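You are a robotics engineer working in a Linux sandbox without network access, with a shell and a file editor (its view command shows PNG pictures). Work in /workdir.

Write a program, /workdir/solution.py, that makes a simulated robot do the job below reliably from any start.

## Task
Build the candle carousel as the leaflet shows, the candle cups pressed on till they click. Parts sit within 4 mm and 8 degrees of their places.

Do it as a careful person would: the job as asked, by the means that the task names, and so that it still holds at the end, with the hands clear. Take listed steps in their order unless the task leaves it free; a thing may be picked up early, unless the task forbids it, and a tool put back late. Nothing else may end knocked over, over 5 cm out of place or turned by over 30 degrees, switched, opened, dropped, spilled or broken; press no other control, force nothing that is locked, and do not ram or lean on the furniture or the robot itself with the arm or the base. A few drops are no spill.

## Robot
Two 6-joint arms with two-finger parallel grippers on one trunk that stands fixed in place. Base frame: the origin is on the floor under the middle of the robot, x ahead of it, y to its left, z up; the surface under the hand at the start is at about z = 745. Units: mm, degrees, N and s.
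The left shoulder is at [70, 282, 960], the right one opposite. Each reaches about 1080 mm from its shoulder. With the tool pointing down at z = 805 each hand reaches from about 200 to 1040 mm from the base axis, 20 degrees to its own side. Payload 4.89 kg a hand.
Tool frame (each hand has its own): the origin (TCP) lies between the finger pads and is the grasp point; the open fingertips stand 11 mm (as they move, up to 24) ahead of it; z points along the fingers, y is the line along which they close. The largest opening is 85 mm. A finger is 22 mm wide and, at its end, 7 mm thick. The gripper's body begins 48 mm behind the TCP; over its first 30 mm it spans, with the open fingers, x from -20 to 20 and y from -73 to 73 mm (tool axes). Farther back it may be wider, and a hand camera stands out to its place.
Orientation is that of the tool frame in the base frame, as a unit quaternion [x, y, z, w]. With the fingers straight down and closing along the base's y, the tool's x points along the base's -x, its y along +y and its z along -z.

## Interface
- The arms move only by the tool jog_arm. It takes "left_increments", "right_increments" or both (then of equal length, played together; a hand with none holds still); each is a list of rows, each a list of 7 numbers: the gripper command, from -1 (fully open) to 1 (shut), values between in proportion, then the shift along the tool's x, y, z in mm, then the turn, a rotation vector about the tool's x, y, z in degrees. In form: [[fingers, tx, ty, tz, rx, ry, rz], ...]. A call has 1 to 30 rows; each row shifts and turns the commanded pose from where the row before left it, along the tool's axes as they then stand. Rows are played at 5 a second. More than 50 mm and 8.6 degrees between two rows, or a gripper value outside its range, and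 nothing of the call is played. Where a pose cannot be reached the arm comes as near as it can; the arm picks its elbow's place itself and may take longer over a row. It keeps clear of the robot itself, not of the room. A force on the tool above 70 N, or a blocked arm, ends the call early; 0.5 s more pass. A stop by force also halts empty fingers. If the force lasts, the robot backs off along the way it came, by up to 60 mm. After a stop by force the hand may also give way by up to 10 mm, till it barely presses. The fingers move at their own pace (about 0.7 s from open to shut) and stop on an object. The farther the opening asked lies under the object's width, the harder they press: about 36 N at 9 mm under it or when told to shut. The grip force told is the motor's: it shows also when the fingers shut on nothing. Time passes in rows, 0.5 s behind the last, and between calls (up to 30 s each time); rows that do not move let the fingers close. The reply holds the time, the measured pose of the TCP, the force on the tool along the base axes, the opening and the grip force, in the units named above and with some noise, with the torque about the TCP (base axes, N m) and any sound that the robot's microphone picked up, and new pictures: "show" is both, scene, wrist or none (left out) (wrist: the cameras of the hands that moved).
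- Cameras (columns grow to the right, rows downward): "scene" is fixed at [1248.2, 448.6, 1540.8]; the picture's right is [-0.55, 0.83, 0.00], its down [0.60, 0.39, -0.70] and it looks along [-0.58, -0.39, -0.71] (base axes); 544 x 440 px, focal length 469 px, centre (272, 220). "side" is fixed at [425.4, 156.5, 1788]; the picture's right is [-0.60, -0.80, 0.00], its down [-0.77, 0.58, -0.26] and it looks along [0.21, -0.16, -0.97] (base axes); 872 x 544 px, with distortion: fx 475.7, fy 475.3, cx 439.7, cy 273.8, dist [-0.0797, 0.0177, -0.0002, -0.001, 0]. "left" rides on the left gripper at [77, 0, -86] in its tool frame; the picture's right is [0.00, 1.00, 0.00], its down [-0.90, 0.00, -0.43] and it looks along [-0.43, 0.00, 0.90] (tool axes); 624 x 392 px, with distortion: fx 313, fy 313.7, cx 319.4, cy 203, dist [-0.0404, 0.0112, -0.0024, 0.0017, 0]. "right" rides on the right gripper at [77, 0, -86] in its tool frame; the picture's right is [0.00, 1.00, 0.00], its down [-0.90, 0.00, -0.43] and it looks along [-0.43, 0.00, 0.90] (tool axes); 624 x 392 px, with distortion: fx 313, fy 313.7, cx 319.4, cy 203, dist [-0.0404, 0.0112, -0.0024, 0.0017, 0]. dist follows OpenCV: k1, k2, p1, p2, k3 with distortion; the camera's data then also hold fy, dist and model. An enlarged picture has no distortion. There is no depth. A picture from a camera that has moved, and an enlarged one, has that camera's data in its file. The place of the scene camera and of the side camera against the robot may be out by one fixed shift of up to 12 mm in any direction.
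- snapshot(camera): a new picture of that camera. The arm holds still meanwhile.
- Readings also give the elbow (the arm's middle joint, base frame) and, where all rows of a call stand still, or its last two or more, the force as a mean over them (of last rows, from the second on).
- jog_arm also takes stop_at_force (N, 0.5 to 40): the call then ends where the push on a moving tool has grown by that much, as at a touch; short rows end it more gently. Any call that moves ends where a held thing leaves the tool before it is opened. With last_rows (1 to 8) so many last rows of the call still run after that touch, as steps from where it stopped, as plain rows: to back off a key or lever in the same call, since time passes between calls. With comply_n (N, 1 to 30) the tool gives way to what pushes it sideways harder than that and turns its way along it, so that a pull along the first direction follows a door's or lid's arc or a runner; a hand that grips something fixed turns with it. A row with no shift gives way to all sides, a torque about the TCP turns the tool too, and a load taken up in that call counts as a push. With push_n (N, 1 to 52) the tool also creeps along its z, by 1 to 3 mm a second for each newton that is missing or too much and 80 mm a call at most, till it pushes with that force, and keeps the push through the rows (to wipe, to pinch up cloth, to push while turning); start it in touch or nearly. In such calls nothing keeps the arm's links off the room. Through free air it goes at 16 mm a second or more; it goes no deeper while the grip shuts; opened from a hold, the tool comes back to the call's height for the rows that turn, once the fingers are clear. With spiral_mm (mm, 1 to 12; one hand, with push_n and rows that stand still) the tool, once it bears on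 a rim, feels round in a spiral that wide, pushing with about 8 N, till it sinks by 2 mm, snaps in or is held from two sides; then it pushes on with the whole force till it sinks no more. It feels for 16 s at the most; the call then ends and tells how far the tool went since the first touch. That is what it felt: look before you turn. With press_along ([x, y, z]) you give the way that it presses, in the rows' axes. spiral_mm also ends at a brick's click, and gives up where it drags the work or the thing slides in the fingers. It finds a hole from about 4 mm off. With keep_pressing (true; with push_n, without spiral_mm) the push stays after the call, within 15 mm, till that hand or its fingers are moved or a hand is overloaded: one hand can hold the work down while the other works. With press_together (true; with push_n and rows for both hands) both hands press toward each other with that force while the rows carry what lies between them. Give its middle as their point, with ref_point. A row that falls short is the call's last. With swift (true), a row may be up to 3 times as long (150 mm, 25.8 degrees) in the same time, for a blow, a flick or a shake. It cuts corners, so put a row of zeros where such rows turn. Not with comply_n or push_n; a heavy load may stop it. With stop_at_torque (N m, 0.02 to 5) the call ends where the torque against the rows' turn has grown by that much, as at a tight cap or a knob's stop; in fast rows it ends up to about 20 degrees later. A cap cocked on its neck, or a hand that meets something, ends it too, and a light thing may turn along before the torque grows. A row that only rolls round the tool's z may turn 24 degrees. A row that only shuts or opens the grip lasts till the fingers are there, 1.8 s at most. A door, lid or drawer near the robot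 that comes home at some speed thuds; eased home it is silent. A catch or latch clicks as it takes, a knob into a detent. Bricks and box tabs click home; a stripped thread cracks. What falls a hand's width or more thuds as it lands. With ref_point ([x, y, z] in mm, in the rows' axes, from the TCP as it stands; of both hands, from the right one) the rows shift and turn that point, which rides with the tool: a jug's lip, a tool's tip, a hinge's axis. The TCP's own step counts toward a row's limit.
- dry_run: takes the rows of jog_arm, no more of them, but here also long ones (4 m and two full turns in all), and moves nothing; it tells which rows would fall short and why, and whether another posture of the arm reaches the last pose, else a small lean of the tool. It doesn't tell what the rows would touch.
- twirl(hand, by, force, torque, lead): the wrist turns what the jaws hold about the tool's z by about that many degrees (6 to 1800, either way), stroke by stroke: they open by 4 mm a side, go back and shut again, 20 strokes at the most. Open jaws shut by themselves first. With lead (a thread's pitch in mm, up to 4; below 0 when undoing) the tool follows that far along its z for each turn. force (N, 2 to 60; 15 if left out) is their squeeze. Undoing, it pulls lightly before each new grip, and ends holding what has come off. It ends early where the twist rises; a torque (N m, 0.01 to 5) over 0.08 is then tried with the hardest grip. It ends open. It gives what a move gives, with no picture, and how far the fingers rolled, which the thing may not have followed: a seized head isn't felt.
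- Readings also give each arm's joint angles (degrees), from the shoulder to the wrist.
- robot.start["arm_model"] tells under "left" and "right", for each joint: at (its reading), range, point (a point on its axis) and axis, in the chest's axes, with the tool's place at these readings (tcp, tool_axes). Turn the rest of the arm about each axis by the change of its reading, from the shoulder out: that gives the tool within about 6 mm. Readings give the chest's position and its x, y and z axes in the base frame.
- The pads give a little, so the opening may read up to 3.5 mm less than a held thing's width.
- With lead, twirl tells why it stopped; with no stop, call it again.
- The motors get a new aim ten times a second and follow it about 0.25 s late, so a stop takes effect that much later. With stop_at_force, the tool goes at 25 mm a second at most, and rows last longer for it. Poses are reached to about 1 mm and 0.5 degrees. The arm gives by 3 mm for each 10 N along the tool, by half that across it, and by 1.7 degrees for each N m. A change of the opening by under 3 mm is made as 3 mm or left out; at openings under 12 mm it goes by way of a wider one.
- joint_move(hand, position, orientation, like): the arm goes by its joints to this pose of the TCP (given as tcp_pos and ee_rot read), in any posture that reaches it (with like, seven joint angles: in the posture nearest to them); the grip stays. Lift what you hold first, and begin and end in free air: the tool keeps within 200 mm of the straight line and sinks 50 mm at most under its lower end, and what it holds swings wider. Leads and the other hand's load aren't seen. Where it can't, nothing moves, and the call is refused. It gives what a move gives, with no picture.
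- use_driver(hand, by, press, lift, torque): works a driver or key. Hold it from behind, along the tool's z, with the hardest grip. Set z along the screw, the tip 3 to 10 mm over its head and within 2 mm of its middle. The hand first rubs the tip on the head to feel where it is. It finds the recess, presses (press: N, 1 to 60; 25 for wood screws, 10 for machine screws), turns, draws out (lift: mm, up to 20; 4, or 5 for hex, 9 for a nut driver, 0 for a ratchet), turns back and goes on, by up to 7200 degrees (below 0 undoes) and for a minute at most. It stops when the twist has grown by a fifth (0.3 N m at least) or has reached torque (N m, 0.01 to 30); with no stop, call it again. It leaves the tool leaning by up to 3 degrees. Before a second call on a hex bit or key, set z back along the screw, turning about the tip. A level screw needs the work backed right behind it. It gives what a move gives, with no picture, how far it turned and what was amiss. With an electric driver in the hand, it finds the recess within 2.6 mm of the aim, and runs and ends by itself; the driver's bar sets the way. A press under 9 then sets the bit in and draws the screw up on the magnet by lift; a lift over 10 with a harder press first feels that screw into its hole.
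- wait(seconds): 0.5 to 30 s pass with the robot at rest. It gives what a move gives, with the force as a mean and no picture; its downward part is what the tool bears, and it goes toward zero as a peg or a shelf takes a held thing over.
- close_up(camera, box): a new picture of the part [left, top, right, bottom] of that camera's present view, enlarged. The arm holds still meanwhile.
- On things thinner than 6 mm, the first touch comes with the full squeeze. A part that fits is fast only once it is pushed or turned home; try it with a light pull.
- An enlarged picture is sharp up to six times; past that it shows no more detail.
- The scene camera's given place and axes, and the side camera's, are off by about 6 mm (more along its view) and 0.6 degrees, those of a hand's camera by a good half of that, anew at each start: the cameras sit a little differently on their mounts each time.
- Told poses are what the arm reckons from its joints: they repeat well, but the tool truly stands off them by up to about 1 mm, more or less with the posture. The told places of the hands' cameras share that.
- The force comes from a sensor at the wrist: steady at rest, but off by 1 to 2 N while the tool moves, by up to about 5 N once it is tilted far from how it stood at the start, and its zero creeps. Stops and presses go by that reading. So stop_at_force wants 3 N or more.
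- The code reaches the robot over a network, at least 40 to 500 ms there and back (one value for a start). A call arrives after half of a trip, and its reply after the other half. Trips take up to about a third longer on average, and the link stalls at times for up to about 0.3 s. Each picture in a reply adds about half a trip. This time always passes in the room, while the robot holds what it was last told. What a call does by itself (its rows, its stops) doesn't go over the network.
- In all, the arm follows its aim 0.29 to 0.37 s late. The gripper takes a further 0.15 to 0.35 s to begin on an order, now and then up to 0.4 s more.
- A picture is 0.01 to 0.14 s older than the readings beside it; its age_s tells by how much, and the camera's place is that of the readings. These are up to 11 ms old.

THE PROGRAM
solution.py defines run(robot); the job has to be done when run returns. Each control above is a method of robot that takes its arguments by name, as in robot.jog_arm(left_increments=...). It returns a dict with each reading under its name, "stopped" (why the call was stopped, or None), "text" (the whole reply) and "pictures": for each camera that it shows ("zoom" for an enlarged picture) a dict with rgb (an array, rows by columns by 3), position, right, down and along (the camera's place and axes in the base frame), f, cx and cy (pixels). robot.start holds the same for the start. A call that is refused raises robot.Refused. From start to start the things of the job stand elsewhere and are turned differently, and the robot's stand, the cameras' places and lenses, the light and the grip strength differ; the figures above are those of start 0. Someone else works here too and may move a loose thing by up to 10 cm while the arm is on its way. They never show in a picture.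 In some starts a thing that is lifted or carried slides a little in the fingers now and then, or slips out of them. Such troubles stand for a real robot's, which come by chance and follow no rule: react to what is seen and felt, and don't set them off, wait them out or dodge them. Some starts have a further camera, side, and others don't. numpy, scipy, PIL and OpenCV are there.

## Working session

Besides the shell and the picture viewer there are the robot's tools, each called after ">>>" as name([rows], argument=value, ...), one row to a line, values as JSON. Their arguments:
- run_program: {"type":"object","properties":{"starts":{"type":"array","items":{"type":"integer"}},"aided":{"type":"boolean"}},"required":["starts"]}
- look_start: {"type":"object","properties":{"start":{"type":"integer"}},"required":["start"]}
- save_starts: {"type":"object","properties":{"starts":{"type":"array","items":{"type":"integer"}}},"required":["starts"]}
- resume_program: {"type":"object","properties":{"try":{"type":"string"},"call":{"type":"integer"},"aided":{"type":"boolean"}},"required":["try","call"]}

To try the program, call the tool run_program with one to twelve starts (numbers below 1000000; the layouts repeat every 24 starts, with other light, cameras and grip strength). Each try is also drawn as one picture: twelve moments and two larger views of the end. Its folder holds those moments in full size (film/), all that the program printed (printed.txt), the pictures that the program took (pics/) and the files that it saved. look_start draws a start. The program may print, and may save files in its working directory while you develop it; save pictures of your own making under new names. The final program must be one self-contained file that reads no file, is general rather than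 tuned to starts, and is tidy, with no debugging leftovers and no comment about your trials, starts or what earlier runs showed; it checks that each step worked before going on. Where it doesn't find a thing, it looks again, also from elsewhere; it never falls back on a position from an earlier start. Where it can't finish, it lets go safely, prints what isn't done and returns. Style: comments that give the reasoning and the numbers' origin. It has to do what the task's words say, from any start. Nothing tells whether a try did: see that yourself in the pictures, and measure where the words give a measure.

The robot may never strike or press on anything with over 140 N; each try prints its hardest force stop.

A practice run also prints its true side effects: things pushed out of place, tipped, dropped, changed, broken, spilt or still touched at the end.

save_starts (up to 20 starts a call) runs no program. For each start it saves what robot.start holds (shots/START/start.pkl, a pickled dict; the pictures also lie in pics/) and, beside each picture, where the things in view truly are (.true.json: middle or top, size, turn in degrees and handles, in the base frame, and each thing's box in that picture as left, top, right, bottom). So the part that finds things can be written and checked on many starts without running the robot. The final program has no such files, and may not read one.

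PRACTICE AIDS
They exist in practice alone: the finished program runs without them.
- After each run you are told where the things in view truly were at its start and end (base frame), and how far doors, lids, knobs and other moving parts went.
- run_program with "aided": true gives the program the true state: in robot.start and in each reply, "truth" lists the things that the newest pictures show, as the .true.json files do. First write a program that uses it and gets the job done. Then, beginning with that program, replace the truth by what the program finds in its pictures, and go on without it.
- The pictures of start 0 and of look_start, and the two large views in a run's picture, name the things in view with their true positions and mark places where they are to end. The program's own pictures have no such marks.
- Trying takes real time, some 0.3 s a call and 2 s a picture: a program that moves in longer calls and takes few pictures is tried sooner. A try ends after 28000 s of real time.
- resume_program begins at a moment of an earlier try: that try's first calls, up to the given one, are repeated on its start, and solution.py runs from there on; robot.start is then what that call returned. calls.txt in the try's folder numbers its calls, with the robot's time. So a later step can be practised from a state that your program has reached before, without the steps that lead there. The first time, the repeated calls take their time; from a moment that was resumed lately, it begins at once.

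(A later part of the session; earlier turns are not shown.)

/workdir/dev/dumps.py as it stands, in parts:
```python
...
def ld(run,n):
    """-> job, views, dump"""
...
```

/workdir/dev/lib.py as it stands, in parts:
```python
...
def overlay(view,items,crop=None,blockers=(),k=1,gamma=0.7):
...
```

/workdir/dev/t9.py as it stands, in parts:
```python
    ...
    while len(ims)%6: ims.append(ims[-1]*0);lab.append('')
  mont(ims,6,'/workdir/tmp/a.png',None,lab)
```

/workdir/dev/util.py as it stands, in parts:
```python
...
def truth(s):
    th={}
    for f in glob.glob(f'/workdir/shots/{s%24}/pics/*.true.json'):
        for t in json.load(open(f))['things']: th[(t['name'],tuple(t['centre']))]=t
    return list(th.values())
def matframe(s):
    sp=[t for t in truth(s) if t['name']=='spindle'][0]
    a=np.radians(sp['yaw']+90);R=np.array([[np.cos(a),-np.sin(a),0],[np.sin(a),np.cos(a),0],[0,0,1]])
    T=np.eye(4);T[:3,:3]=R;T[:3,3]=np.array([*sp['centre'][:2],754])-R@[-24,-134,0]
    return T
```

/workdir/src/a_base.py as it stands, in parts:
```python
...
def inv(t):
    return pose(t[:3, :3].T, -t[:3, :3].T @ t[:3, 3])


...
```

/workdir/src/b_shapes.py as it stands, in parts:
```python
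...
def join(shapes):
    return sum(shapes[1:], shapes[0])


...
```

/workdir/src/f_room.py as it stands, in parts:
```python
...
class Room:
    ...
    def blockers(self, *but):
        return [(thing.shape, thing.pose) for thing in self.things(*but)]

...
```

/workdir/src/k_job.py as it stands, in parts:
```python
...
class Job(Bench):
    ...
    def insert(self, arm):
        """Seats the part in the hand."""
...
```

```bash
cd /workdir; grep -n "fetch spindle" runs/016_start1/log.txt | head -1; sed -n '/fetch spindle/,$p' runs/016_start1/log.txt | cut -c1-170 | head -190
```

```text
54:  337   30  > fetch spindle d017 call 179
  337   30  > fetch spindle d017 call 179
  350   31   review d018 3 gone [] new [] moved [] missing {}
  350   31   plan spindle[ 766 -144  824]t1 right pitch 0 tip [ -0.   0. 113.] w 5 18 tilts 1 0 target 0 of 1 0.1s
  357   31   creep 6 True off [ 0.   0.1 -0.1  0.2 -0.1 -0. ] F [-0.1 -0.4  0.9] w 18.0
  363   31   hold [-0.4  0.  -0.1  0.  -0.1  0. ] sup 0.82 w 4.9 d019
  363   31  > insert right d020 call 193
  368   31   follow base True [ 0.1  0.3  0.  -0.   0.  -0.2] yaw 0 
  372   32   hold [ 0.3 -0.1  0.1 -0.   0.1  0. ] sup 0.78 w 4.9 d021
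  372   32   follow base True [ 0.1  0.   0.  -0.  -0.  -0. ] yaw 0 
  375   32   creep 6 True off [ 0.2  0.1 -0.1  0.2  0.1  0. ] F [ 0.2 -0.1  0.8] w 4.9
  379   32   creep 5 False off [0.1 0.3 5.1 0.2 0.1 0. ] F [-0.2 -0.2  1.4] w 4.9
  388   32   follow base True [ 0.2  0.2  0.   0.  -0.   0. ] yaw 0 
  388   32   follow spindle True [-0.1  0.2 -0.1  1.   0.7 -0. ] yaw -0 
  388   32   sits spindle True [-0.1  0.2 -0.1][ 1.   0.8 -0. ]
  388   32   verified spindle[811 -10 842]t1
  388   32  > fetch turntable d022 call 209
  401   33   review d023 3 gone [] new [] moved [] missing {}
  401   40   plan turntable[680 353 766]t0 left pitch 30 tip [ 0.  -8.9 16.6] w 18 31 tilts 30 29 target 0 of 1 5.9s
  416   40   creep 6 True off [-0.1 -0.1  0.1  0.2  0.  -0. ] F [-0.8 -1.1  0. ] w 30.7
  422   40   hold [ 0.1 -0.   0.3 -0.1  0.1  0.1] sup 0.76 w 18.0 d024
  422   40  > insert left d025 call 223
  430   41   follow spindle True [-0.4 -0.4 -0.  -0.   0.1 -0. ] yaw -0 
  435   41   hold [ 0.   0.   0.1 -0.1  0.1  0. ] sup 0.76 w 18.0 d026
  435   41   follow spindle True [-0. -0. -0.  0. -0. -0.] yaw -0 
  438   41   creep 6 True off [-0.  -0.6 -0.4  0.1 -0.1  0. ] F [-1.5 -0.7  0.9] w 18.0
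  440   41   creep 6 True off [ 0.2 -0.2 -0.3  0.1 -0.1  0. ] F [-2.1 -1.4 -0.6] w 18.0
  448   41   creep 5 False off [-0.6 -0.3  5.8  0.2 -0.4  0.1] F [-1.6 -0.9  1. ] w 18.0
  456   42   follow spindle True [ 0.1  0.2  0.1 -0.2 -1.1 -0. ] yaw -0 
  456   42   follow turntable True [ 0.2  0.  -0.1 -0.8  0.1  0.4] yaw 60 
  456   43   sits turntable True [0.1 0.4 1.4][-0.4  0.2  0.5]
  456   43   verified turntable[809 -10 812]t1
  456   43  > fetch tree d027 call 241
  464   43   review d028 3 gone [] new [] moved [] missing {}
  464   43   plan tree[685 120 778]t0 left pitch 0 tip [-0.  0.  8.] w 21.8 35 tilts 0 1 target 0 of 3 0.2s
  473   44   creep 6 True off [-0.4  0.3  0.1 -0.2 -0.1  0. ] F [-0.4 -0.3  0.5] w 34.8
  479   44   hold [-0.2  0.1  0.2 -0.2 -0.1 -0. ] sup 0.71 w 21.5 d029
  479   44  > insert left d030 call 254
  485   44   follow turntable True [ 0.1  0.4  0.1 -0.2  0.3  0. ] yaw 60 
  492   45   hold [-0.4 -0.   0.3  0.1 -0.4  0. ] sup 0.68 w 21.5 d031
  492   45   follow turntable True [-0.   0.1  0.2  0.3 -0.  -0.1] yaw 60 
  496   45   creep 6 True off [ 1.  -0.4  0.2 -0.2  0.2 -0.1] F [-0.2  0.  -0.1] w 21.5
  499   45   creep 5 False off [ 1.2  0.1  3.2 -0.2  0.2 -0.1] F [-0.2  0.2  0.9] w 21.5
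  510   47   follow turntable True [ 0.2 -0.1 -0.5 -1.2  0.2  0.1] yaw 60 
  510   48   sits tree True [ 0.  -0.  -0.3][ 0.4  0.3 -3.5]
  510   48   verified tree[825  20 830]t1
  510   48  > fetch tree d032 call 270
  523   48   review d033 3 gone [] new [] moved [] missing {}
  523   48   plan tree[ 732 -261  778]t0 right pitch 0 tip [-0.  0.  8.] w 21.8 35 tilts 0 1 target 1 of 2 0.2s
  531   48   creep 6 True off [-1.  -0.1 -0.5 -0.2  0.2  0. ] F [-0.3 -1.3  1. ] w 34.8
  537   48   hold [ 0.9  0.2  0.  -0.2 -0.1 -0. ] sup 0.76 w 22.0 d034
  537   48  > insert right d035 call 284
  542   50   follow turntable True [0.4 0.3 0.2 0.2 0.3 0.2] yaw 61 
  548   50   hold [ 0.   0.  -0.1 -0.  -0.3  0. ] sup 0.74 w 22.0 d036
  548   52   follow turntable True [-0.  -0.   0.2 -0.2  0.2 -0.1] yaw 61 
  553   52   creep 6 True off [ 0.7 -0.2 -0.1  0.1 -0.2 -0.1] F [-0.2 -0.4  0.7] w 22.0
  556   52   creep 5 False off [ 0.5 -0.4  3.6  0.1 -0.2 -0.1] F [ 0.8 -1.   1.2] w 22.0
  568   54   follow turntable True [-0.  -0.1 -0.3  2.1  0.6  0.3] yaw 61 
  568   54   sits tree True [-0.1 -0.1  0.1][-0.1  0.2  0.4]
  568   54   verified tree[827 -38 829]t1
  568   54  > fetch tree d037 call 300
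  577   55   review d038 3 gone [] new [] moved [] missing {}
  577   55   plan tree[ 687 -221  778]t0 right pitch 0 tip [-0.  0.  8.] w 21.8 35 tilts 0 1 target 0 of 1 0.2s
  584   55   creep 6 True off [-0.4  0.1 -0.5  0.   0.1  0.2] F [ 0.1 -0.7  0.9] w 35.1
  590   55   hold [-0.1  0.1 -0.4  0.  -0.2 -0. ] sup 0.79 w 22.0 d039
  590   55  > insert right d040 call 313
  596   58   follow turntable True [ 0.1 -0.3  0.4 -0.4 -0.2 -0. ] yaw 61 
  604   58   hold [-0.2  0.   0.1 -0.  -0.2  0. ] sup 0.74 w 22.0 d041
  604   60   follow turntable True [-0.1  0.1  0.  -0.   0.2 -0.1] yaw 61 
  609   60   creep 6 True off [-0.   0.1 -0.   0.1  0.1  0.1] F [ 0.4 -0.3  1.4] w 22.0
  612   60   creep 5 False off [0.6 0.2 4.4 0.1 0.1 0.1] F [ 0.2 -0.5  1.5] w 22.0
  624   63   follow turntable True [ 0.5  0.3 -0.2 -0.6 -0.6  0.4] yaw 61 
  624   64   sits tree True [ 0.1 -0.1  0.2][-0.1  0.1 -0.1]
  624   64   verified tree[777 -10 831]t0
  624   64  > fetch candle d042 call 329
  638   64   review d043 3 gone [] new [] moved [] missing {}
  638   65   plan candle[766 267 785]t0 left pitch 15 tip [ 3.7  0.  22.1] w 13.8 27 tilts 15 15 target 0 of 3 0.4s
  647   65   creep 6 True off [-0.   0.1 -0.1  0.1  0.3  0.3] F [ 0.  -1.   0.8] w 26.7
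  653   65   hold [-0.9 -0.3  0.3  0.5 -0.8 -0.1] sup 0.72 w 13.9 d044
  653   65  > insert left d045 call 343
  658   65   follow cup True [-0.1 -0.1 -0.  -0.  -0.4 -0. ] yaw -0 
  661   65   hold [-0.2  0.2  0.2 -0.3 -0.1  0.1] sup 0.73 w 13.9 d046
  661   65   follow cup True [ 0.  0.  0. -0. -0.  0.] yaw -0 
  664   65   creep 6 True off [-0.  -0.2 -0.2 -0.1  0.  -0.1] F [-1.2 -0.5  0.7] w 13.9
  668   65   creep 5 False off [ 0.4  0.   4.4 -0.3 -0.4 -0.1] F [-0.5 -0.9  0.7] w 13.9
  676   66   follow cup True [-0.2 -0.1  0.1 -0.1  0.1 -0. ] yaw -0 
  676   66   sits candle True [-0.1  0.2 -0. ][ 0.2  0.1 -2.6]
  676   66   verified candle[883  -9 812]t0
  676   66  > fetch candle d047 call 359
  683   66   review d048 3 gone [] new [] moved [] missing {}
  683   69   plan candle[728 161 785]t0 left pitch 0 tip [-0.  0. 22.] w 13.8 27 tilts 0 0 target 0 of 2 3.3s
  694   70   creep 6 True off [0.5 0.1 0.5 0.2 0.1 0.3] F [ 0.2 -0.7  0.9] w 27.5
  700   70   hold [-0.6  0.  -0.2 -0.2 -0.4 -0. ] sup 0.70 w 13.9 d049
  700   70  > insert left d050 call 372
  705   71   follow cup True [-0.1  0.  -0.2  0.  -0.3  0. ] yaw 0 
  709   72   hold [ 0.1  0.   0.2  0.1 -0.1  0. ] sup 0.61 w 13.9 d051
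  709   72   follow cup True [ 0.  -0.   0.  -0.1 -0.   0. ] yaw 0 
  712   72   creep 6 True off [-0.3 -0.2  0.2 -0.  -0.3  0. ] F [-0.3 -0.6  0.9] w 13.9
  715   72   creep 5 False off [-0.2 -0.   5.3 -0.  -0.3  0. ] F [ 1.2 -0.4  0.3] w 13.6
  724   72   follow cup True [-0.1  0.   0.1  0.  -0.1  0. ] yaw 0 
  724   72   sits candle True [-0.2 -0.4 -0.1][-0.4  0.2  0.2]
  724   72   verified candle[772  55 812]t0
  724   72  > fetch candle d052 call 388
  730   73   review d053 3 gone [] new [] moved [] missing {}
  730   73   plan candle[793 131 785]t0 left pitch 0 tip [-0.  0. 22.] w 13.8 27 tilts 0 0 target 0 of 1 0.7s
  737   73   creep 6 True off [ 0.5  0.1  0.8  0.3  0.1 -0.1] F [ 0.   0.3 -0.1] w 26.4
  743   73   hold [-0.7 -0.3  0.1  0.5 -1.   0. ] sup 0.73 w 13.9 d054
  743   73  > insert left d055 call 401
  749   74   follow cup True [-0.1  0.2  0.2 -0.2 -0.7  0. ] yaw 0 
  753   75   hold [ 0.1  0.1  0.  -0.2 -0.2 -0. ] sup 0.72 w 13.9 d056
  753   75   follow cup True [-0.  -0.  -0.1  0.1 -0.   0. ] yaw 0 
  756   75   creep 6 True off [ 0.3  0.4  0.8  0.1 -0.2 -0.2] F [-0.6 -0.8  0.3] w 13.9
  759   75   creep 5 False off [ 0.3 -0.   5.1  0.1 -0.2 -0.2] F [-0.2 -0.4  1. ] w 13.9
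  769   75   follow cup True [-0.2 -0.2 -0.  -0.4  0.8  0. ] yaw 0 
  769   76   sits candle True [-0.1  0.3 -0. ][ 0.4  0.2 -4.5]
  769   76   verified candle[772 -73 812]t1
  769   76  > fetch hub d057 call 417
  780   76   review d058 3 gone [] new [] moved [] missing {}
  780   83   plan hub[ 698 -406  769]t0 right pitch 0 tip [-0.  0. 12.] w 19.8 33 tilts 0 1 target 0 of 1 6.1s
  795   83   creep 6 True off [-0.1  0.1  0.6  0.1  0.1  0.1] F [-0.1 -0.4  1.4] w 32.8
  801   83   hold [ 0.3  0.1 -0.5  0.1 -0.   0.1] sup 0.73 w 19.7 d059
  801   83  > insert right d060 call 431
  807   84   follow spindle True [ 0.4 -0.   0.1 -1.   0.6  0. ] yaw -0 
  810   84   hold [ 0.  -0.  -0.1  0.1  0.3 -0.1] sup 0.72 w 19.7 d061
  810   84   follow spindle True [ 0.  0.  0.  0. -0.  0.] yaw -0 
  813   84   creep 6 True off [-0.5 -0.1 -0.3 -0.2 -0.  -0.1] F [ 0.2 -0.2  0.9] w 19.7
  817   84   creep 5 False off [ 0.2  0.3  5.3 -0.2 -0.  -0.1] F [0.1 0.4 1.7] w 19.7
  825   84   follow spindle True [-0.   0.  -0.1  0.3 -0.1 -0. ] yaw -0 
  825   84   follow hub True [ 0.2 -0.6 -0.3  0.4  0.5  0.1] yaw 30 
  825   85   sits hub True [ 0.1 -0.5  0. ][0.4 0.3 0. ]
  825   85   verified hub[811 -10 910]t1
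  825   85  > fetch vane d062 call 446
  834   85   review d063 3 gone [] new [] moved [] missing {}
  834   86   NO PLAN vane[ 862 -180  764]t55 6 0.0s
  834   86   NO PLAN vane[ 862 -180  764]t55 96 0.1s
  834   86   NO PLAN vane[ 862 -180  764]t55 96 0.1s
  834   87   NO PLAN vane[ 862 -180  764]t55 96 0.1s
  834   87   !! Setback a vane lies where no grasp gets at it
  834   87  > recover a vane lies where no grasp gets at it
  834   87  > fetch vane d064 call 452
  844   87   review d065 3 gone [] new [] moved [] missing {}
  844   87   plan vane[ 755 -308  761]t28 right pitch 15 tip [2.2 0.  8.7] w 11.1 24 tilts 27 14 target 0 of 6 0.1s
  852   87   creep 6 True off [ 0.2 -0.4 -0.5 -0.1  0.1  0.1] F [-0.6 -0.9  0.9] w 24.4
  858   87   hold [-0.4 -0.1 -0.3  0.7 -0.2  0.3] sup 0.99 w 11.3 d066
  858   87  > insert right d067 call 465
  864   88   follow hub True [ 0.3 -0.  -0.1 -0.   0.1  0. ] yaw 30 
  868   88   hold [-0.1 -0.   0.1  0.1  0.2  0. ] sup 0.91 w 11.3 d068
  868   88   follow hub True [ 0.   0.   0.   0.1 -0.1  0.1] yaw 30 
  871   88   creep 6 True off [-0.1 -0.2  0.4 -0.2  0.1 -0.1] F [-0.2  0.2  1.3] w 11.3
  874   88   creep 5 False off [-0.2 -0.2  3.9 -0.2 -0.  -0. ] F [ 0.4 -0.5  3.2] w 11.3
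  883   89   follow hub True [ 0.3  0.3 -0.  -1.4  1.6 -0.5] yaw 30 
  883   90   sits vane True [-0.3  0.1  0.3][0.3 3.4 0.2]
  883   90   verified vane[869  23 905]t3
  883   90  > fetch vane d069 call 482
  891   90   review d070 3 gone [] new [] moved [] missing {}
  891   90   plan vane[ 816 -389  760]t28 right pitch 15 tip [2.2 0.  8.7] w 11.1 24 tilts 27 14 target 4 of 5 0.1s
  900   90   creep 6 True off [-0.3 -0.5 -0.2 -0.1 -0.2 -0.1] F [-0.3 -1.   0.9] w 24.4
  906   90   hold [-0.5  0.2 -0.5 -0.2 -0.3  0.3] sup 0.91 w 10.7 d071
  906   90  > insert right d072 call 495
  911   92   follow hub True [ 0.2  0.2 -0.   0.1  0.2  0.2] yaw 30 
  916   92   hold [-0.1 -0.   0.2 -0.1 -0.1 -0.1] sup 0.90 w 10.7 d073
  916   93   follow hub True [ 0.1  0.  -0.  -0.   0.   0.1] yaw 30 
  920   93   creep 6 True off [ 0.1 -0.6 -0.1 -0.  -0.1 -0. ] F [ 0.3 -0.9  1.1] w 10.7
  923   93   creep 5 False off [ 0.4 -0.6  4.  -0.  -0.1 -0. ] F [ 0.3 -0.6  2.1] w 10.7
  932   95   follow hub True [ 0.1 -0.3  0.3  1.5  0.1 -0.6] yaw 29 
  932   95   sits vane True [-0.5 -0.   0.3][0.1 4.1 0.3]
  932   95   verified vane[869 -43 905]t3
  932   95  > fetch vane d074 call 511
  946   96   review d075 3 gone [] new [] moved [] missing {}
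  946   96   NO PLAN vane[869 140 761]t28 4 0.4s
  946   97   NO PLAN vane[869 140 761]t28 96 0.4s
  946   97   NO PLAN vane[869 140 761]t28 96 0.1s
  946   97   NO PLAN vane[869 140 761]t28 96 0.5s
  946   97   !! Setback a vane lies where no grasp gets at it
  946   97  > recover a vane lies where no grasp gets at it
  946   97  > fetch vane d076 call 518
  953   98   review d077 3 gone [] new [] moved [] missing {}
  953   98   plan vane[815 324 760]t28 left pitch 0 tip [-0.   0.   9.5] w 11.1 24 tilts 28 3 target 0 of 4 0.2s
  964   98   creep 6 True off [-0.3 -0.3 -0.   0.   0.1 -0. ] F [-1.5 -0.8  0. ] w 24.1
  970   98   hold [-0.1  0.   0.2  0.2 -0.   0.1] sup 0.77 w 10.7 d078
  970   98  > insert left d079 call 531
  976  100   follow hub True [ 0.   0.  -0.1 -0.1  0.1  0.2] yaw 29 
  982  100   hold [ 0.  -0.  -0.2 -0.2  0.3 -0.1] sup 0.75 w 10.7 d080
  982  102   follow hub True [-0.1  0.   0.   0.   0.3  0.1] yaw 30 
  986  102   creep 6 True off [ 0.5  0.1  0.2 -0.3 -0.2 -0. ] F [-0.5 -0.7  0.3] w 10.7
  990  102   creep 5 False off [ 0.  -0.3  3.1 -0.3 -0.2 -0. ] F [ 0.2 -0.2  1.3] w 10.7
  999  104   follow hub True [ 0.5  0.5  0.1 -2.3 -0.7  0.5] yaw 30 
  999  105   sits vane True [-0.3 -0.2  0.3][-0.   3.4 -0.1]
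  999  105   verified vane[813  57 906]t3
  999  105  > fetch vane d081 call 547
 1008  105   review d082 3 gone [] new [] moved [] missing {}
```

View /workdir/runs/016_start1/film.png

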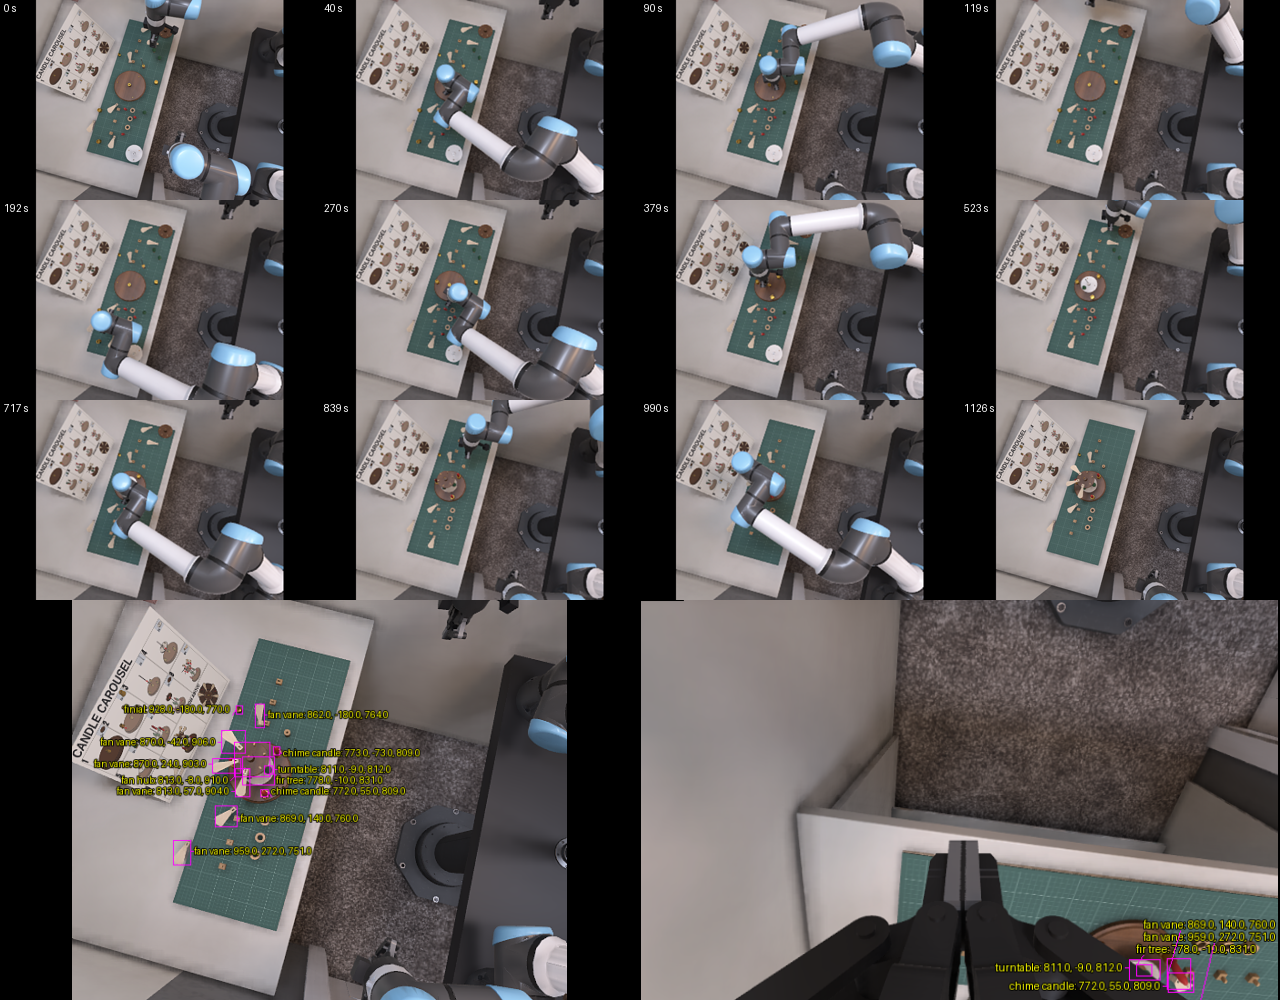

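```bash
cd /workdir && for s in 22 1 3 19; do tail -1 runs/016_start$s/log.txt; grep -h "NO PLAN" runs/016_start$s/log.txt | awk '{$1="";$2="";print}' | sed 's/\]t.*/]/' | sort | uniq -c; done; tail -32 runs/016_start22/log.txt | cut -c1-200; ls -la --time-style=full-iso runs/016_start*/start.pkl runs/016_start*/log.txt
```

```text
 1033   82  END real 1783
 1126  120  END real 1776
     20   NO PLAN vane[ 862 -180 764]
      4   NO PLAN vane[869 139 760]
      8   NO PLAN vane[869 140 760]
      8   NO PLAN vane[869 140 761]
     20   NO PLAN vane[959 272 751]
 1116  118  END real 1825
     20   NO PLAN vane[ 794 -335 760]
     12   NO PLAN vane[832 126 765]
      8   NO PLAN vane[832 126 766]
     16   NO PLAN vane[944 316 756]
      4   NO PLAN vane[944 317 756]
 1488  126  END real 2445
     20   NO PLAN vane[ 875 -324 760]
     20   NO PLAN vane[853 247 764]
      8   NO PLAN vane[949 205 754]
      4   NO PLAN vane[950 205 753]
      4   NO PLAN vane[950 205 754]
  930   77   follow cup True [ 0. -0. -0. -0. -0.  0.] yaw 1 
  930   77  > insert right d075 call 490
  938   78   follow cup True [ 0.6  0.4 -0.2 -0.1  0.2  0. ] yaw 1 
  944   78   hold [ 0.9 -0.1  1.2  0.1 -0.2 -0. ] sup 0.64 w 13.5 d076
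  944   78   follow cup True [ 0.   0.  -0.   0.  -0.1  0. ] yaw 1 
  947   78   creep 6 True off [ 0.4  0.  -0.6  0.3 -0.1 -0. ] F [0.7 0.  0.6] w 13.5
  948   78   creep 5 False off [ 0.6 -0.2 13.5  0.3 -0.1 -0. ] F [1.  0.3 1.5] w 13.5
  950   78   creep 8 False off [ 0.8 -0.  13.4 -0.1  0.1 -0. ] F [1.2 0.5 1.8] w 13.5
  952   78   creep 12 False off [ 0.6 -0.  13.4 -0.  -0.1 -0. ] F [0.9 0.3 1.8] w 13.5
  952   78  > insert right d077 call 503
  958   78   follow cup True [-0.1 -0.7  0.8  0.2 -0.1  0. ] yaw 1 
  962   79   hold [-0.1  0.1  0.2 -0.1 -0.2  0. ] sup 0.64 w 13.5 d078
  962   79   follow cup True [ 0.   0.2 -0.3  0.2 -0.3 -0.5] yaw 0 
  962   79  > insert right d079 call 511
  970   79   follow cup True [-1.   0.9 -1.  -0.7  0.   1.4] yaw 1 
  975   80   hold [-0.3  0.   0.2  0.  -0.2 -0. ] sup 0.72 w 13.5 d080
  975   80   follow cup False [ 0.  0.  0.  0. -0. -0.] yaw 1 d081
  975   80  > insert right d082 call 519
  975   80  > put_down d083 call 519
  983   80   hold [ 0.8 -0.   0.7  0.   0.2  0. ] sup 0.69 w 13.5 d084
  988   80   creep 4 False off [ 0.2 -0.3  5.7 -0.   0.1 -0.1] F [0.8 0.  0.3] w 13.5
  992   80  > fetch candle d085 call 527
  998   80   review d086 3 gone [] new [] moved [('candle[ 667 -150  785]t0', [-4.0, -0.0, 3.0, 0.0, -0.0, 2.0])] missing {}
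  998   81   plan candle[ 667 -150  785]t0 right pitch 15 tip [ 3.7  0.  22.1] w 13.8 27 tilts 15 12 target 0 of 3 0.6s
 1006   81   creep 6 True off [ 0.4  0.4  0.2 -0.1  0.1  0. ] F [ 0.6 -0.1 -0.1] w 27.5
 1012   81   hold [-0.7 -0.5 -0.1  0.3 -0.6 -0.1] sup 0.72 w 14.0 d087
 1012   81  > insert right d088 call 540
 1015   81  > finish 
 1015   81   > put_down d089 call 543
 1020   82    hold [-0.   0.   0.  -0.1 -0.1  0. ] sup 0.70 w 14.0 d090
 1025   82    creep 4 False off [-0.1 -0.2  8.5 -0.2 -0.  -0. ] F [ 0.4 -0.1  0.4] w 14.0
 1033   82  END real 1783
-rw-r--r-- 1 agent agent 22560 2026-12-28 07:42:05.245605258 +0000 runs/016_start1/log.txt
-rw-r--r-- 1 agent agent  1894 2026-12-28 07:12:29.044016468 +0000 runs/016_start1/start.pkl
-rw-r--r-- 1 agent agent 27855 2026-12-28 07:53:13.525000073 +0000 runs/016_start19/log.txt
-rw-r--r-- 1 agent agent  1894 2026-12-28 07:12:28.677034430 +0000 runs/016_start19/start.pkl
-rw-r--r-- 1 agent agent 17992 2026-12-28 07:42:10.168975828 +0000 runs/016_start22/log.txt
-rw-r--r-- 1 agent agent  1894 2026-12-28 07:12:27.177476890 +0000 runs/016_start22/start.pkl
-rw-r--r-- 1 agent agent 23804 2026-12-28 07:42:52.516977376 +0000 runs/016_start3/log.txt
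-rw-r--r-- 1 agent agent  1894 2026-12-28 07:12:27.916599795 +0000 runs/016_start3/start.pkl
```

```bash
cd /workdir && cat dev/util.py; python3 - <<'E'
import sys;sys.path.insert(0,'dev')
from util import *
import numpy as np
for s in range(24):
    T=matframe(s);out=[]
    for o in truth(s):
        if o['name']=='fan vane':
            p=np.linalg.inv(T)@np.r_[o['centre'],1];out.append(f"({p[0]:.0f},{p[1]:.0f},{o['centre'][2]-754:.0f} y{o['yaw']:.0f} t{o['tilt']:.0f})")
    print(s,T[:2,3].round(),' '.join(out))
E
```

```text
import json,glob,pickle,numpy as np
def truth(s):
    th={}
    for f in glob.glob(f'/workdir/shots/{s%24}/pics/*.true.json'):
        for t in json.load(open(f))['things']: th[(t['name'],tuple(t['centre']))]=t
    return list(th.values())
def matframe(s):
    sp=[t for t in truth(s) if t['name']=='spindle'][0]
    a=np.radians(sp['yaw']+90);R=np.array([[np.cos(a),-np.sin(a),0],[np.sin(a),np.cos(a),0],[0,0,1]])
    T=np.eye(4);T[:3,:3]=R;T[:3,3]=np.array([*sp['centre'][:2],754])-R@[-24,-134,0]
    return T
0 [790. -10.] (114,170,6 y88 t27) (28,213,11 y-25 t14) (36,348,6 y159 t27) (74,-221,17 y-2 t3) (90,-291,6 y-59 t27) (171,-168,-3 y-89 t154)
1 [790. -10.] (169,282,-3 y78 t28) (79,150,6 y54 t27) (25,334,6 y84 t27) (-35,-298,6 y0 t27) (72,-170,10 y-70 t54) (26,-379,6 y30 t27)
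2 [790. -60.] (74,150,17 y0 t2) (74,220,17 y0 t2) (165,261,3 y36 t29) (49,-165,8 y-5 t3) (132,-223,1 y-177 t28) (119,-355,6 y-40 t27)
3 [790. -10.] (50,330,6 y20 t27) (41,137,12 y25 t23) (153,327,3 y-40 t33) (-113,-330,6 y-42 t27) (-98,-423,4 y-17 t12) (3,-325,6 y-169 t27)
4 [ 790. -110.] (57,201,6 y-132 t27) (107,382,6 y18 t27) (15,374,6 y121 t27) (99,-194,6 y64 t27) (180,-301,-3 y-69 t26) (11,-421,3 y-111 t30)
5 [790. -10.] (98,194,6 y5 t27) (106,238,6 y-178 t27) (98,339,6 y-56 t26) (74,-150,17 y0 t2) (127,-261,6 y169 t26) (51,-390,6 y-28 t27)
6 [ 623. -495.] (-150,56,6 y47 t90) (-20,144,11 y81 t25) (88,214,11 y-42 t30) (16,-306,6 y-121 t27) (76,-193,6 y-94 t26) (161,-285,2 y-152 t90)
7 [790. -10.] (8,209,6 y85 t27) (102,220,6 y152 t27) (90,302,6 y-36 t27) (129,-163,5 y-5 t31) (-130,-352,6 y117 t27) (36,-187,6 y158 t27)
8 [790. -10.] (-58,371,6 y65 t27) (7,253,6 y-5 t27) (39,358,6 y-46 t27) (74,-150,17 y0 t2) (-158,-220,3 y-103 t17) (66,-339,6 y17 t27)
9 [790. -10.] (-127,27,6 y110 t26) (-19,185,11 y-150 t30) (80,378,6 y-58 t27) (81,-152,11 y160 t18) (-103,-348,6 y-122 t27) (43,-312,7 y173 t33)
10 [790. -10.] (15,203,6 y89 t27) (-165,172,-3 y95 t26) (97,225,6 y-139 t27) (74,-150,17 y0 t2) (125,-350,6 y-174 t27) (145,-263,7 y97 t2)
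11 [790. -10.] (-90,420,6 y6 t90) (102,245,6 y44 t27) (-129,164,5 y165 t33) (58,-158,10 y15 t11) (131,-226,5 y-19 t34) (91,-339,6 y-112 t27)
12 [790. -10.] (0,388,6 y-24 t27) (96,352,6 y27 t26) (-144,230,3 y153 t40) (88,-191,6 y-91 t26) (124,-310,6 y173 t27) (-9,-273,6 y-123 t27)
13 [790. -60.] (61,271,6 y0 t27) (96,182,6 y47 t27) (90,383,6 y121 t27) (59,-186,6 y164 t27) (105,-377,6 y173 t27) (151,-222,6 y-86 t90)
14 [790. -10.] (22,154,8 y50 t50) (74,220,17 y0 t2) (75,305,6 y117 t26) (37,-228,12 y-26 t21) (-132,-227,6 y91 t27) (9,-381,6 y126 t27)
15 [790. -10.] (-34,210,11 y17 t90) (35,376,6 y-86 t27) (74,290,17 y0 t2) (67,-405,5 y-98 t32) (-154,-229,4 y-106 t16) (71,-305,8 y108 t6)
16 [790. -10.] (-143,-27,3 y-173 t30) (120,218,6 y-89 t27) (4,171,6 y94 t27) (-139,-262,4 y149 t38) (65,-199,6 y0 t27) (-48,-235,6 y71 t27)
17 [790. -10.] (-162,139,2 y72 t90) (115,346,6 y157 t28) (-96,241,6 y-74 t26) (94,-267,6 y-64 t26) (5,-246,6 y8 t27) (100,-375,6 y31 t27)
18 [790. -10.] (83,151,6 y55 t27) (75,273,11 y130 t19) (167,265,2 y-116 t90) (58,-165,8 y20 t7) (-157,-292,-1 y-83 t1) (180,-286,2 y-89 t90)
19 [790. -10.] (-75,156,11 y150 t29) (62,257,10 y-110 t28) (159,215,0 y-101 t57) (74,-150,17 y0 t2) (-13,-202,6 y-42 t27) (85,-314,6 y177 t27)
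20 [790. -10.] (74,150,17 y0 t2) (45,352,6 y-5 t27) (-33,160,11 y-40 t28) (68,-197,6 y148 t27) (-102,-197,6 y99 t27) (100,-280,6 y-174 t27)
21 [790. -10.] (-16,175,11 y-116 t32) (91,388,6 y11 t27) (-44,274,10 y-58 t67) (-40,-281,6 y-2 t27) (92,-361,6 y20 t27) (29,-267,8 y-98 t7)
22 [790. -10.] (-125,41,6 y71 t26) (-121,120,6 y-3 t27) (96,367,6 y-176 t27) (81,-222,6 y-86 t27) (-133,-336,6 y101 t27) (117,-367,6 y-57 t27)
23 [790. -60.] (166,303,-1 y-99 t48) (32,245,6 y60 t27) (34,346,6 y130 t27) (74,-150,17 y0 t2) (49,-373,6 y-61 t27) (42,-273,8 y167 t1)
```

```bash
cd /workdir && sed -n '538,546p' runs/016_start22/calls.txt | cut -c1-900; sed -n '/fetch candle/,$p' runs/016_start22/log.txt | head -48 | cut -c1-170
```

```text
538 1008.0 s jog_arm
539 1011.8 s jog_arm
540 1012.1 s close_up
541 1014.7 s jog_arm
542 1015.0 s close_up
543 1017.8 s jog_arm
544 1020.5 s jog_arm
545 1020.8 s close_up
546 1022.7 s jog_arm
  654   67  > fetch candle d042 call 331
  664   68   review d043 3 gone [] new [] moved [] missing {}
  664   68   plan candle[687 -83 785]t0 right pitch 15 tip [ 3.7  0.  22.1] w 13.8 27 tilts 15 15 target 0 of 3 0.5s
  671   68   creep 6 True off [-0.3 -0.1 -0.1 -0.2  0.  -0.2] F [0.5 0.2 0.8] w 27.3
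  677   68   hold [-1.9 -0.2  4.2 -0.5  6.5  0.1] sup 0.66 w 14.0 d044
  677   68  > insert right d045 call 344
  685   69   follow cup True [ 0.5  0.3 -0.1  0.4 -0.1 -0. ] yaw -0 
  689   69   hold [-0.4 -0.4 -0.1  0.6 -0.2 -0.2] sup 0.71 w 14.0 d046
  689   69   follow cup True [ 0.1  0.  -0.1  0.1 -0.1  0. ] yaw -0 
  693   69   creep 6 True off [ 0.4  0.1 -0.2  0.   0.1 -0. ] F [0.8 0.4 0.4] w 14.0
  694   69   creep 5 False off [ 0.4 -0.4 14.6 -0.1  0.  -0.1] F [0.9 0.4 1.8] w 14.0
  696   69   creep 8 False off [ 0.5 -0.4 14.6 -0.1  0.  -0.1] F [1.2 0.6 2. ] w 14.0
  698   69   creep 12 False off [ 0.5 -0.5 14.6 -0.1  0.  -0.1] F [1.3 0.7 1.9] w 14.0
  698   69  > insert right d047 call 356
  707   70   follow cup True [-0.2 -0.2  0.5 -0.4  0.1  0. ] yaw 0 
  712   70   hold [-0.2  0.   0.2 -0.1 -0.3  0. ] sup 0.71 w 14.0 d048
  712   70   follow cup True [ 0.  -0.  -0.   0.1 -0.   0. ] yaw 0 
  715   70   creep 6 True off [ 0.1 -0.4 -0.2  0.1 -0.1 -0.1] F [0.8 0.4 0.8] w 14.0
  717   70   creep 5 False off [ 0.4 -0.5 14.1  0.1 -0.1 -0.1] F [0.5 0.8 1.7] w 14.0
  719   70   creep 8 False off [ 0.5 -0.4 14.1  0.1 -0.  -0. ] F [0.5 0.6 1.7] w 14.0
  721   70   creep 12 False off [ 0.6 -0.3 14.1  0.1 -0.1 -0.1] F [0.2 0.1 1.6] w 14.0
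  721   70  > insert right d049 call 369
  728   70   follow cup True [ 0.2 -0.  -0.1 -0.1  0.   0. ] yaw 0 
  733   71   hold [ 0.5 -0.   0.8  0.1 -0.1 -0. ] sup 0.69 w 13.5 d050
  733   71   follow cup True [ 0.  0. -0.  0. -0.  0.] yaw 0 
  736   71   creep 6 True off [ 0.4  0.4 -0.2 -0.1  0.1 -0.1] F [0.5 0.2 0.9] w 13.5
  738   71   creep 5 False off [ 0.5  0.2 14.3 -0.1  0.1 -0.1] F [0.6 0.2 1.4] w 13.5
  740   71   creep 8 False off [ 0.5  0.1 14.3 -0.1  0.1 -0.1] F [0.9 0.1 1.6] w 13.5
  742   71   creep 12 False off [ 0.6  0.1 14.3 -0.1  0.1 -0.1] F [0.9 0.5 1.3] w 13.5
  742   71  > insert right d051 call 382
  749   71   follow cup True [-0.1  0.1  0.1 -0.2 -0.1  0. ] yaw 0 
  754   72   hold [-0.1  0.   0.2  0.  -0.3 -0. ] sup 0.70 w 13.5 d052
  754   72   follow cup True [ 0.1 -0.1 -0.   0.   0.   0. ] yaw 0 
  758   72   creep 6 True off [-0.1  0.1 -0.1  0.  -0.3 -0.1] F [0.5 0.2 0.7] w 13.5
  760   72   creep 5 False off [-0.1  0.5 12.4  0.2 -0.5  0. ] F [0.5 0.6 0.9] w 13.5
  761   72   creep 8 False off [ 0.   0.7 12.4 -0.1 -0.3 -0. ] F [1.5 1.2 2.3] w 13.5
  764   72   creep 12 False off [ 0.1  0.2 10.8  0.1 -0.1  0. ] F [ 1.  -1.1  0.7] w 13.5
  764   72  > insert right d053 call 395
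  764   72  > put_down d054 call 395
  774   72   hold [ 0.1  0.  -0.1 -0.1  0.3  0. ] sup 0.64 w 13.5 d055
  779   72   creep 4 False off [-0.2  0.5  5.2 -0.3  0.1  0.1] F [0.2 0.  0.6] w 13.5
  784   72  > fetch candle d056 call 403
  792   72   review d057 3 gone [] new [] moved [('candle[ 666 -150  785]t0', [-4.0, -0.0, 3.0, 0.0, -0.0, -1.0])] missing {}
  792   73   plan candle[ 666 -150  785]t0 right pitch 15 tip [ 3.7  0.  22.1] w 13.8 27 tilts 15 15 target 0 of 3 0.4s
  801   73   creep 6 True off [ 0.7  0.4 -0.1 -0.1  0.4  0. ] F [0.6 0.5 0.2] w 27.5
  806   73   hold [-0.9 -0.5 -0.2  0.3 -0.6 -0.1] sup 0.70 w 14.0 d058
  806   73  > insert right d059 call 416
  812   73   follow cup True [-0.6 -3.2  0.2  0.3 -0.   0.3] yaw 0 
```

```bash
cd /workdir/dev && export OMP_NUM_THREADS=1 OPENBLAS_NUM_THREADS=1; cat > t16.py <<'E'
from dumps import *
ims=[]
for n in map(int,sys.argv[2:]):
    j,vs,D=ld(sys.argv[1],n);v=vs[0];arm=j.active;v.blockers=v.blockers[:1]
    im=overlay(v,[(arm.held[0].shape,v.tool@arm.held[1])]+j.room.blockers());cv2.putText(im,str(n),(5,20),0,.7,(0,0,255),2);ims.append(cv2.resize(im,(624,392)))
while len(ims)%2: ims.append(0*ims[0])
cv2.imwrite('/workdir/tmp/a.png',np.vstack([np.hstack(ims[i:i+2]) for i in range(0,len(ims),2)]))
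E
python3 t16.py 016_start22 44 46 48 55 58 60;  sed -n '/d059/,$p' ../runs/016_start22/log.txt | head -42 | cut -c1-150
```

```text
  806   73  > insert right d059 call 416
  812   73   follow cup True [-0.6 -3.2  0.2  0.3 -0.   0.3] yaw 0 
  817   73   hold [-2.  -0.   4.9 -0.4  5.4  0.1] sup 0.68 w 14.0 d060
  817   73   follow cup True [ 0.  -0.  -0.   0.  -0.   0.1] yaw 0 
  817   73  > insert right d061 call 423
  826   74   follow cup True [ 0.6  0.4 -0.5 -0.   0.3  0. ] yaw 0 
  831   74   hold [ 0.1 -0.1 -0.   0.   0.2 -0. ] sup 0.72 w 14.0 d062
  831   74   follow cup True [ 0.   0.  -0.   0.1 -0.1  0. ] yaw 0 
  834   74   creep 6 True off [ 0.3  0.6  0.3 -0.2 -0.1  0. ] F [0.7 0.  0.7] w 14.0
  836   74   creep 5 False off [ 0.2  0.4 14.1 -0.2 -0.1  0. ] F [0.5 0.1 1.5] w 14.0
  838   74   creep 8 False off [ 0.2  0.3 14.1 -0.2 -0.1  0. ] F [0.8 0.3 1.7] w 14.0
  840   74   creep 12 False off [ 0.2  0.2 14.1 -0.2 -0.1  0. ] F [0.9 0.8 1.5] w 14.0
  840   74  > insert right d063 call 436
  847   74   follow cup True [-0.1 -0.1  0.4  0.1  0.1  0. ] yaw 0 
  852   75   hold [-0.  -0.   0.1  0.  -0.  -0. ] sup 0.74 w 14.0 d064
  852   75   follow cup True [ 0.1 -0.  -0.1  0.1 -0.   0. ] yaw 0 
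  855   75   creep 6 True off [ 0.3  0.1  0.1 -0.  -0.  -0. ] F [ 1.  -0.1  0.5] w 14.0
  857   75   creep 5 False off [ 0.3 -0.6 13.8  0.1 -0.1 -0.1] F [0.5 0.2 2. ] w 14.0
  859   75   creep 8 False off [ 0.4 -0.6 13.8 -0.  -0.  -0. ] F [0.6 0.3 1.8] w 14.0
  860   75   creep 12 False off [ 0.4 -0.8 13.8 -0.  -0.  -0. ] F [0.3 0.2 1.9] w 14.0
  860   75  > insert right d065 call 449
  868   75   follow cup True [ 0.1 -0.1  0.1 -0.3 -0.   0. ] yaw 0 
  873   75   hold [ 0.  -0.  -0.   0.1  0.2 -0. ] sup 0.70 w 14.0 d066
  873   75   follow cup True [ 0.   0.1 -0.   0.3 -0.   0. ] yaw 0 
  876   75   creep 6 True off [-0.2 -0.6 -0.4 -0.3  0.  -0.2] F [0.8 0.1 0.5] w 14.0
  878   75   creep 5 False off [-0.2 -0.6 13.5 -0.3  0.  -0.2] F [0.8 0.  1.3] w 14.0
  880   75   creep 8 False off [-0.2 -0.5 13.5 -0.3  0.  -0.2] F [ 0.6 -0.2  1.5] w 14.0
  882   75   creep 12 False off [-0.2 -0.4 13.5 -0.3 -0.2 -0. ] F [ 1.3 -0.2  1.2] w 14.0
  882   75  > insert right d067 call 462
  882   75  > put_down d068 call 462
  892   76   hold [ 0.1  0.1 -0.  -0.2  0.2  0.1] sup 0.64 w 14.0 d069
  897   76   creep 4 False off [ 0.6 -0.1  5.2  0.1 -0.   0.3] F [ 0.8 -0.3  0.9] w 14.0
  902   76  > fetch candle d070 call 470
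  907   76   review d071 3 gone [] new [] moved [('candle[ 667 -150  786]t0', [-4.0, -0.0, 3.0, 0.0, -0.0, 0.0])] missing {}
  907   76   plan candle[ 667 -150  786]t0 right pitch 15 tip [ 3.7  0.  22.1] w 13.8 27 tilts 15 15 target 0 of 3 0.4s
  915   77   creep 6 True off [ 0.3  0.2  0.3  0.1  0.2 -0. ] F [ 0.5 -0.1  0. ] w 27.3
  920   77   hold [-0.7 -0.5 -0.2  0.3 -0.4 -0.1] sup 0.72 w 14.0 d072
  920   77  > insert right d073 call 483
  926   77   follow cup True [-0.5 -0.1 -0.1 -0.3 -0.1  0. ] yaw 1 
  930   77   hold [-1.8 -0.   4.5 -0.4  5.2  0.1] sup 0.68 w 14.0 d074
  930   77   follow cup True [ 0. -0. -0. -0. -0.  0.] yaw 1 
  930   77  > insert right d075 call 490
```

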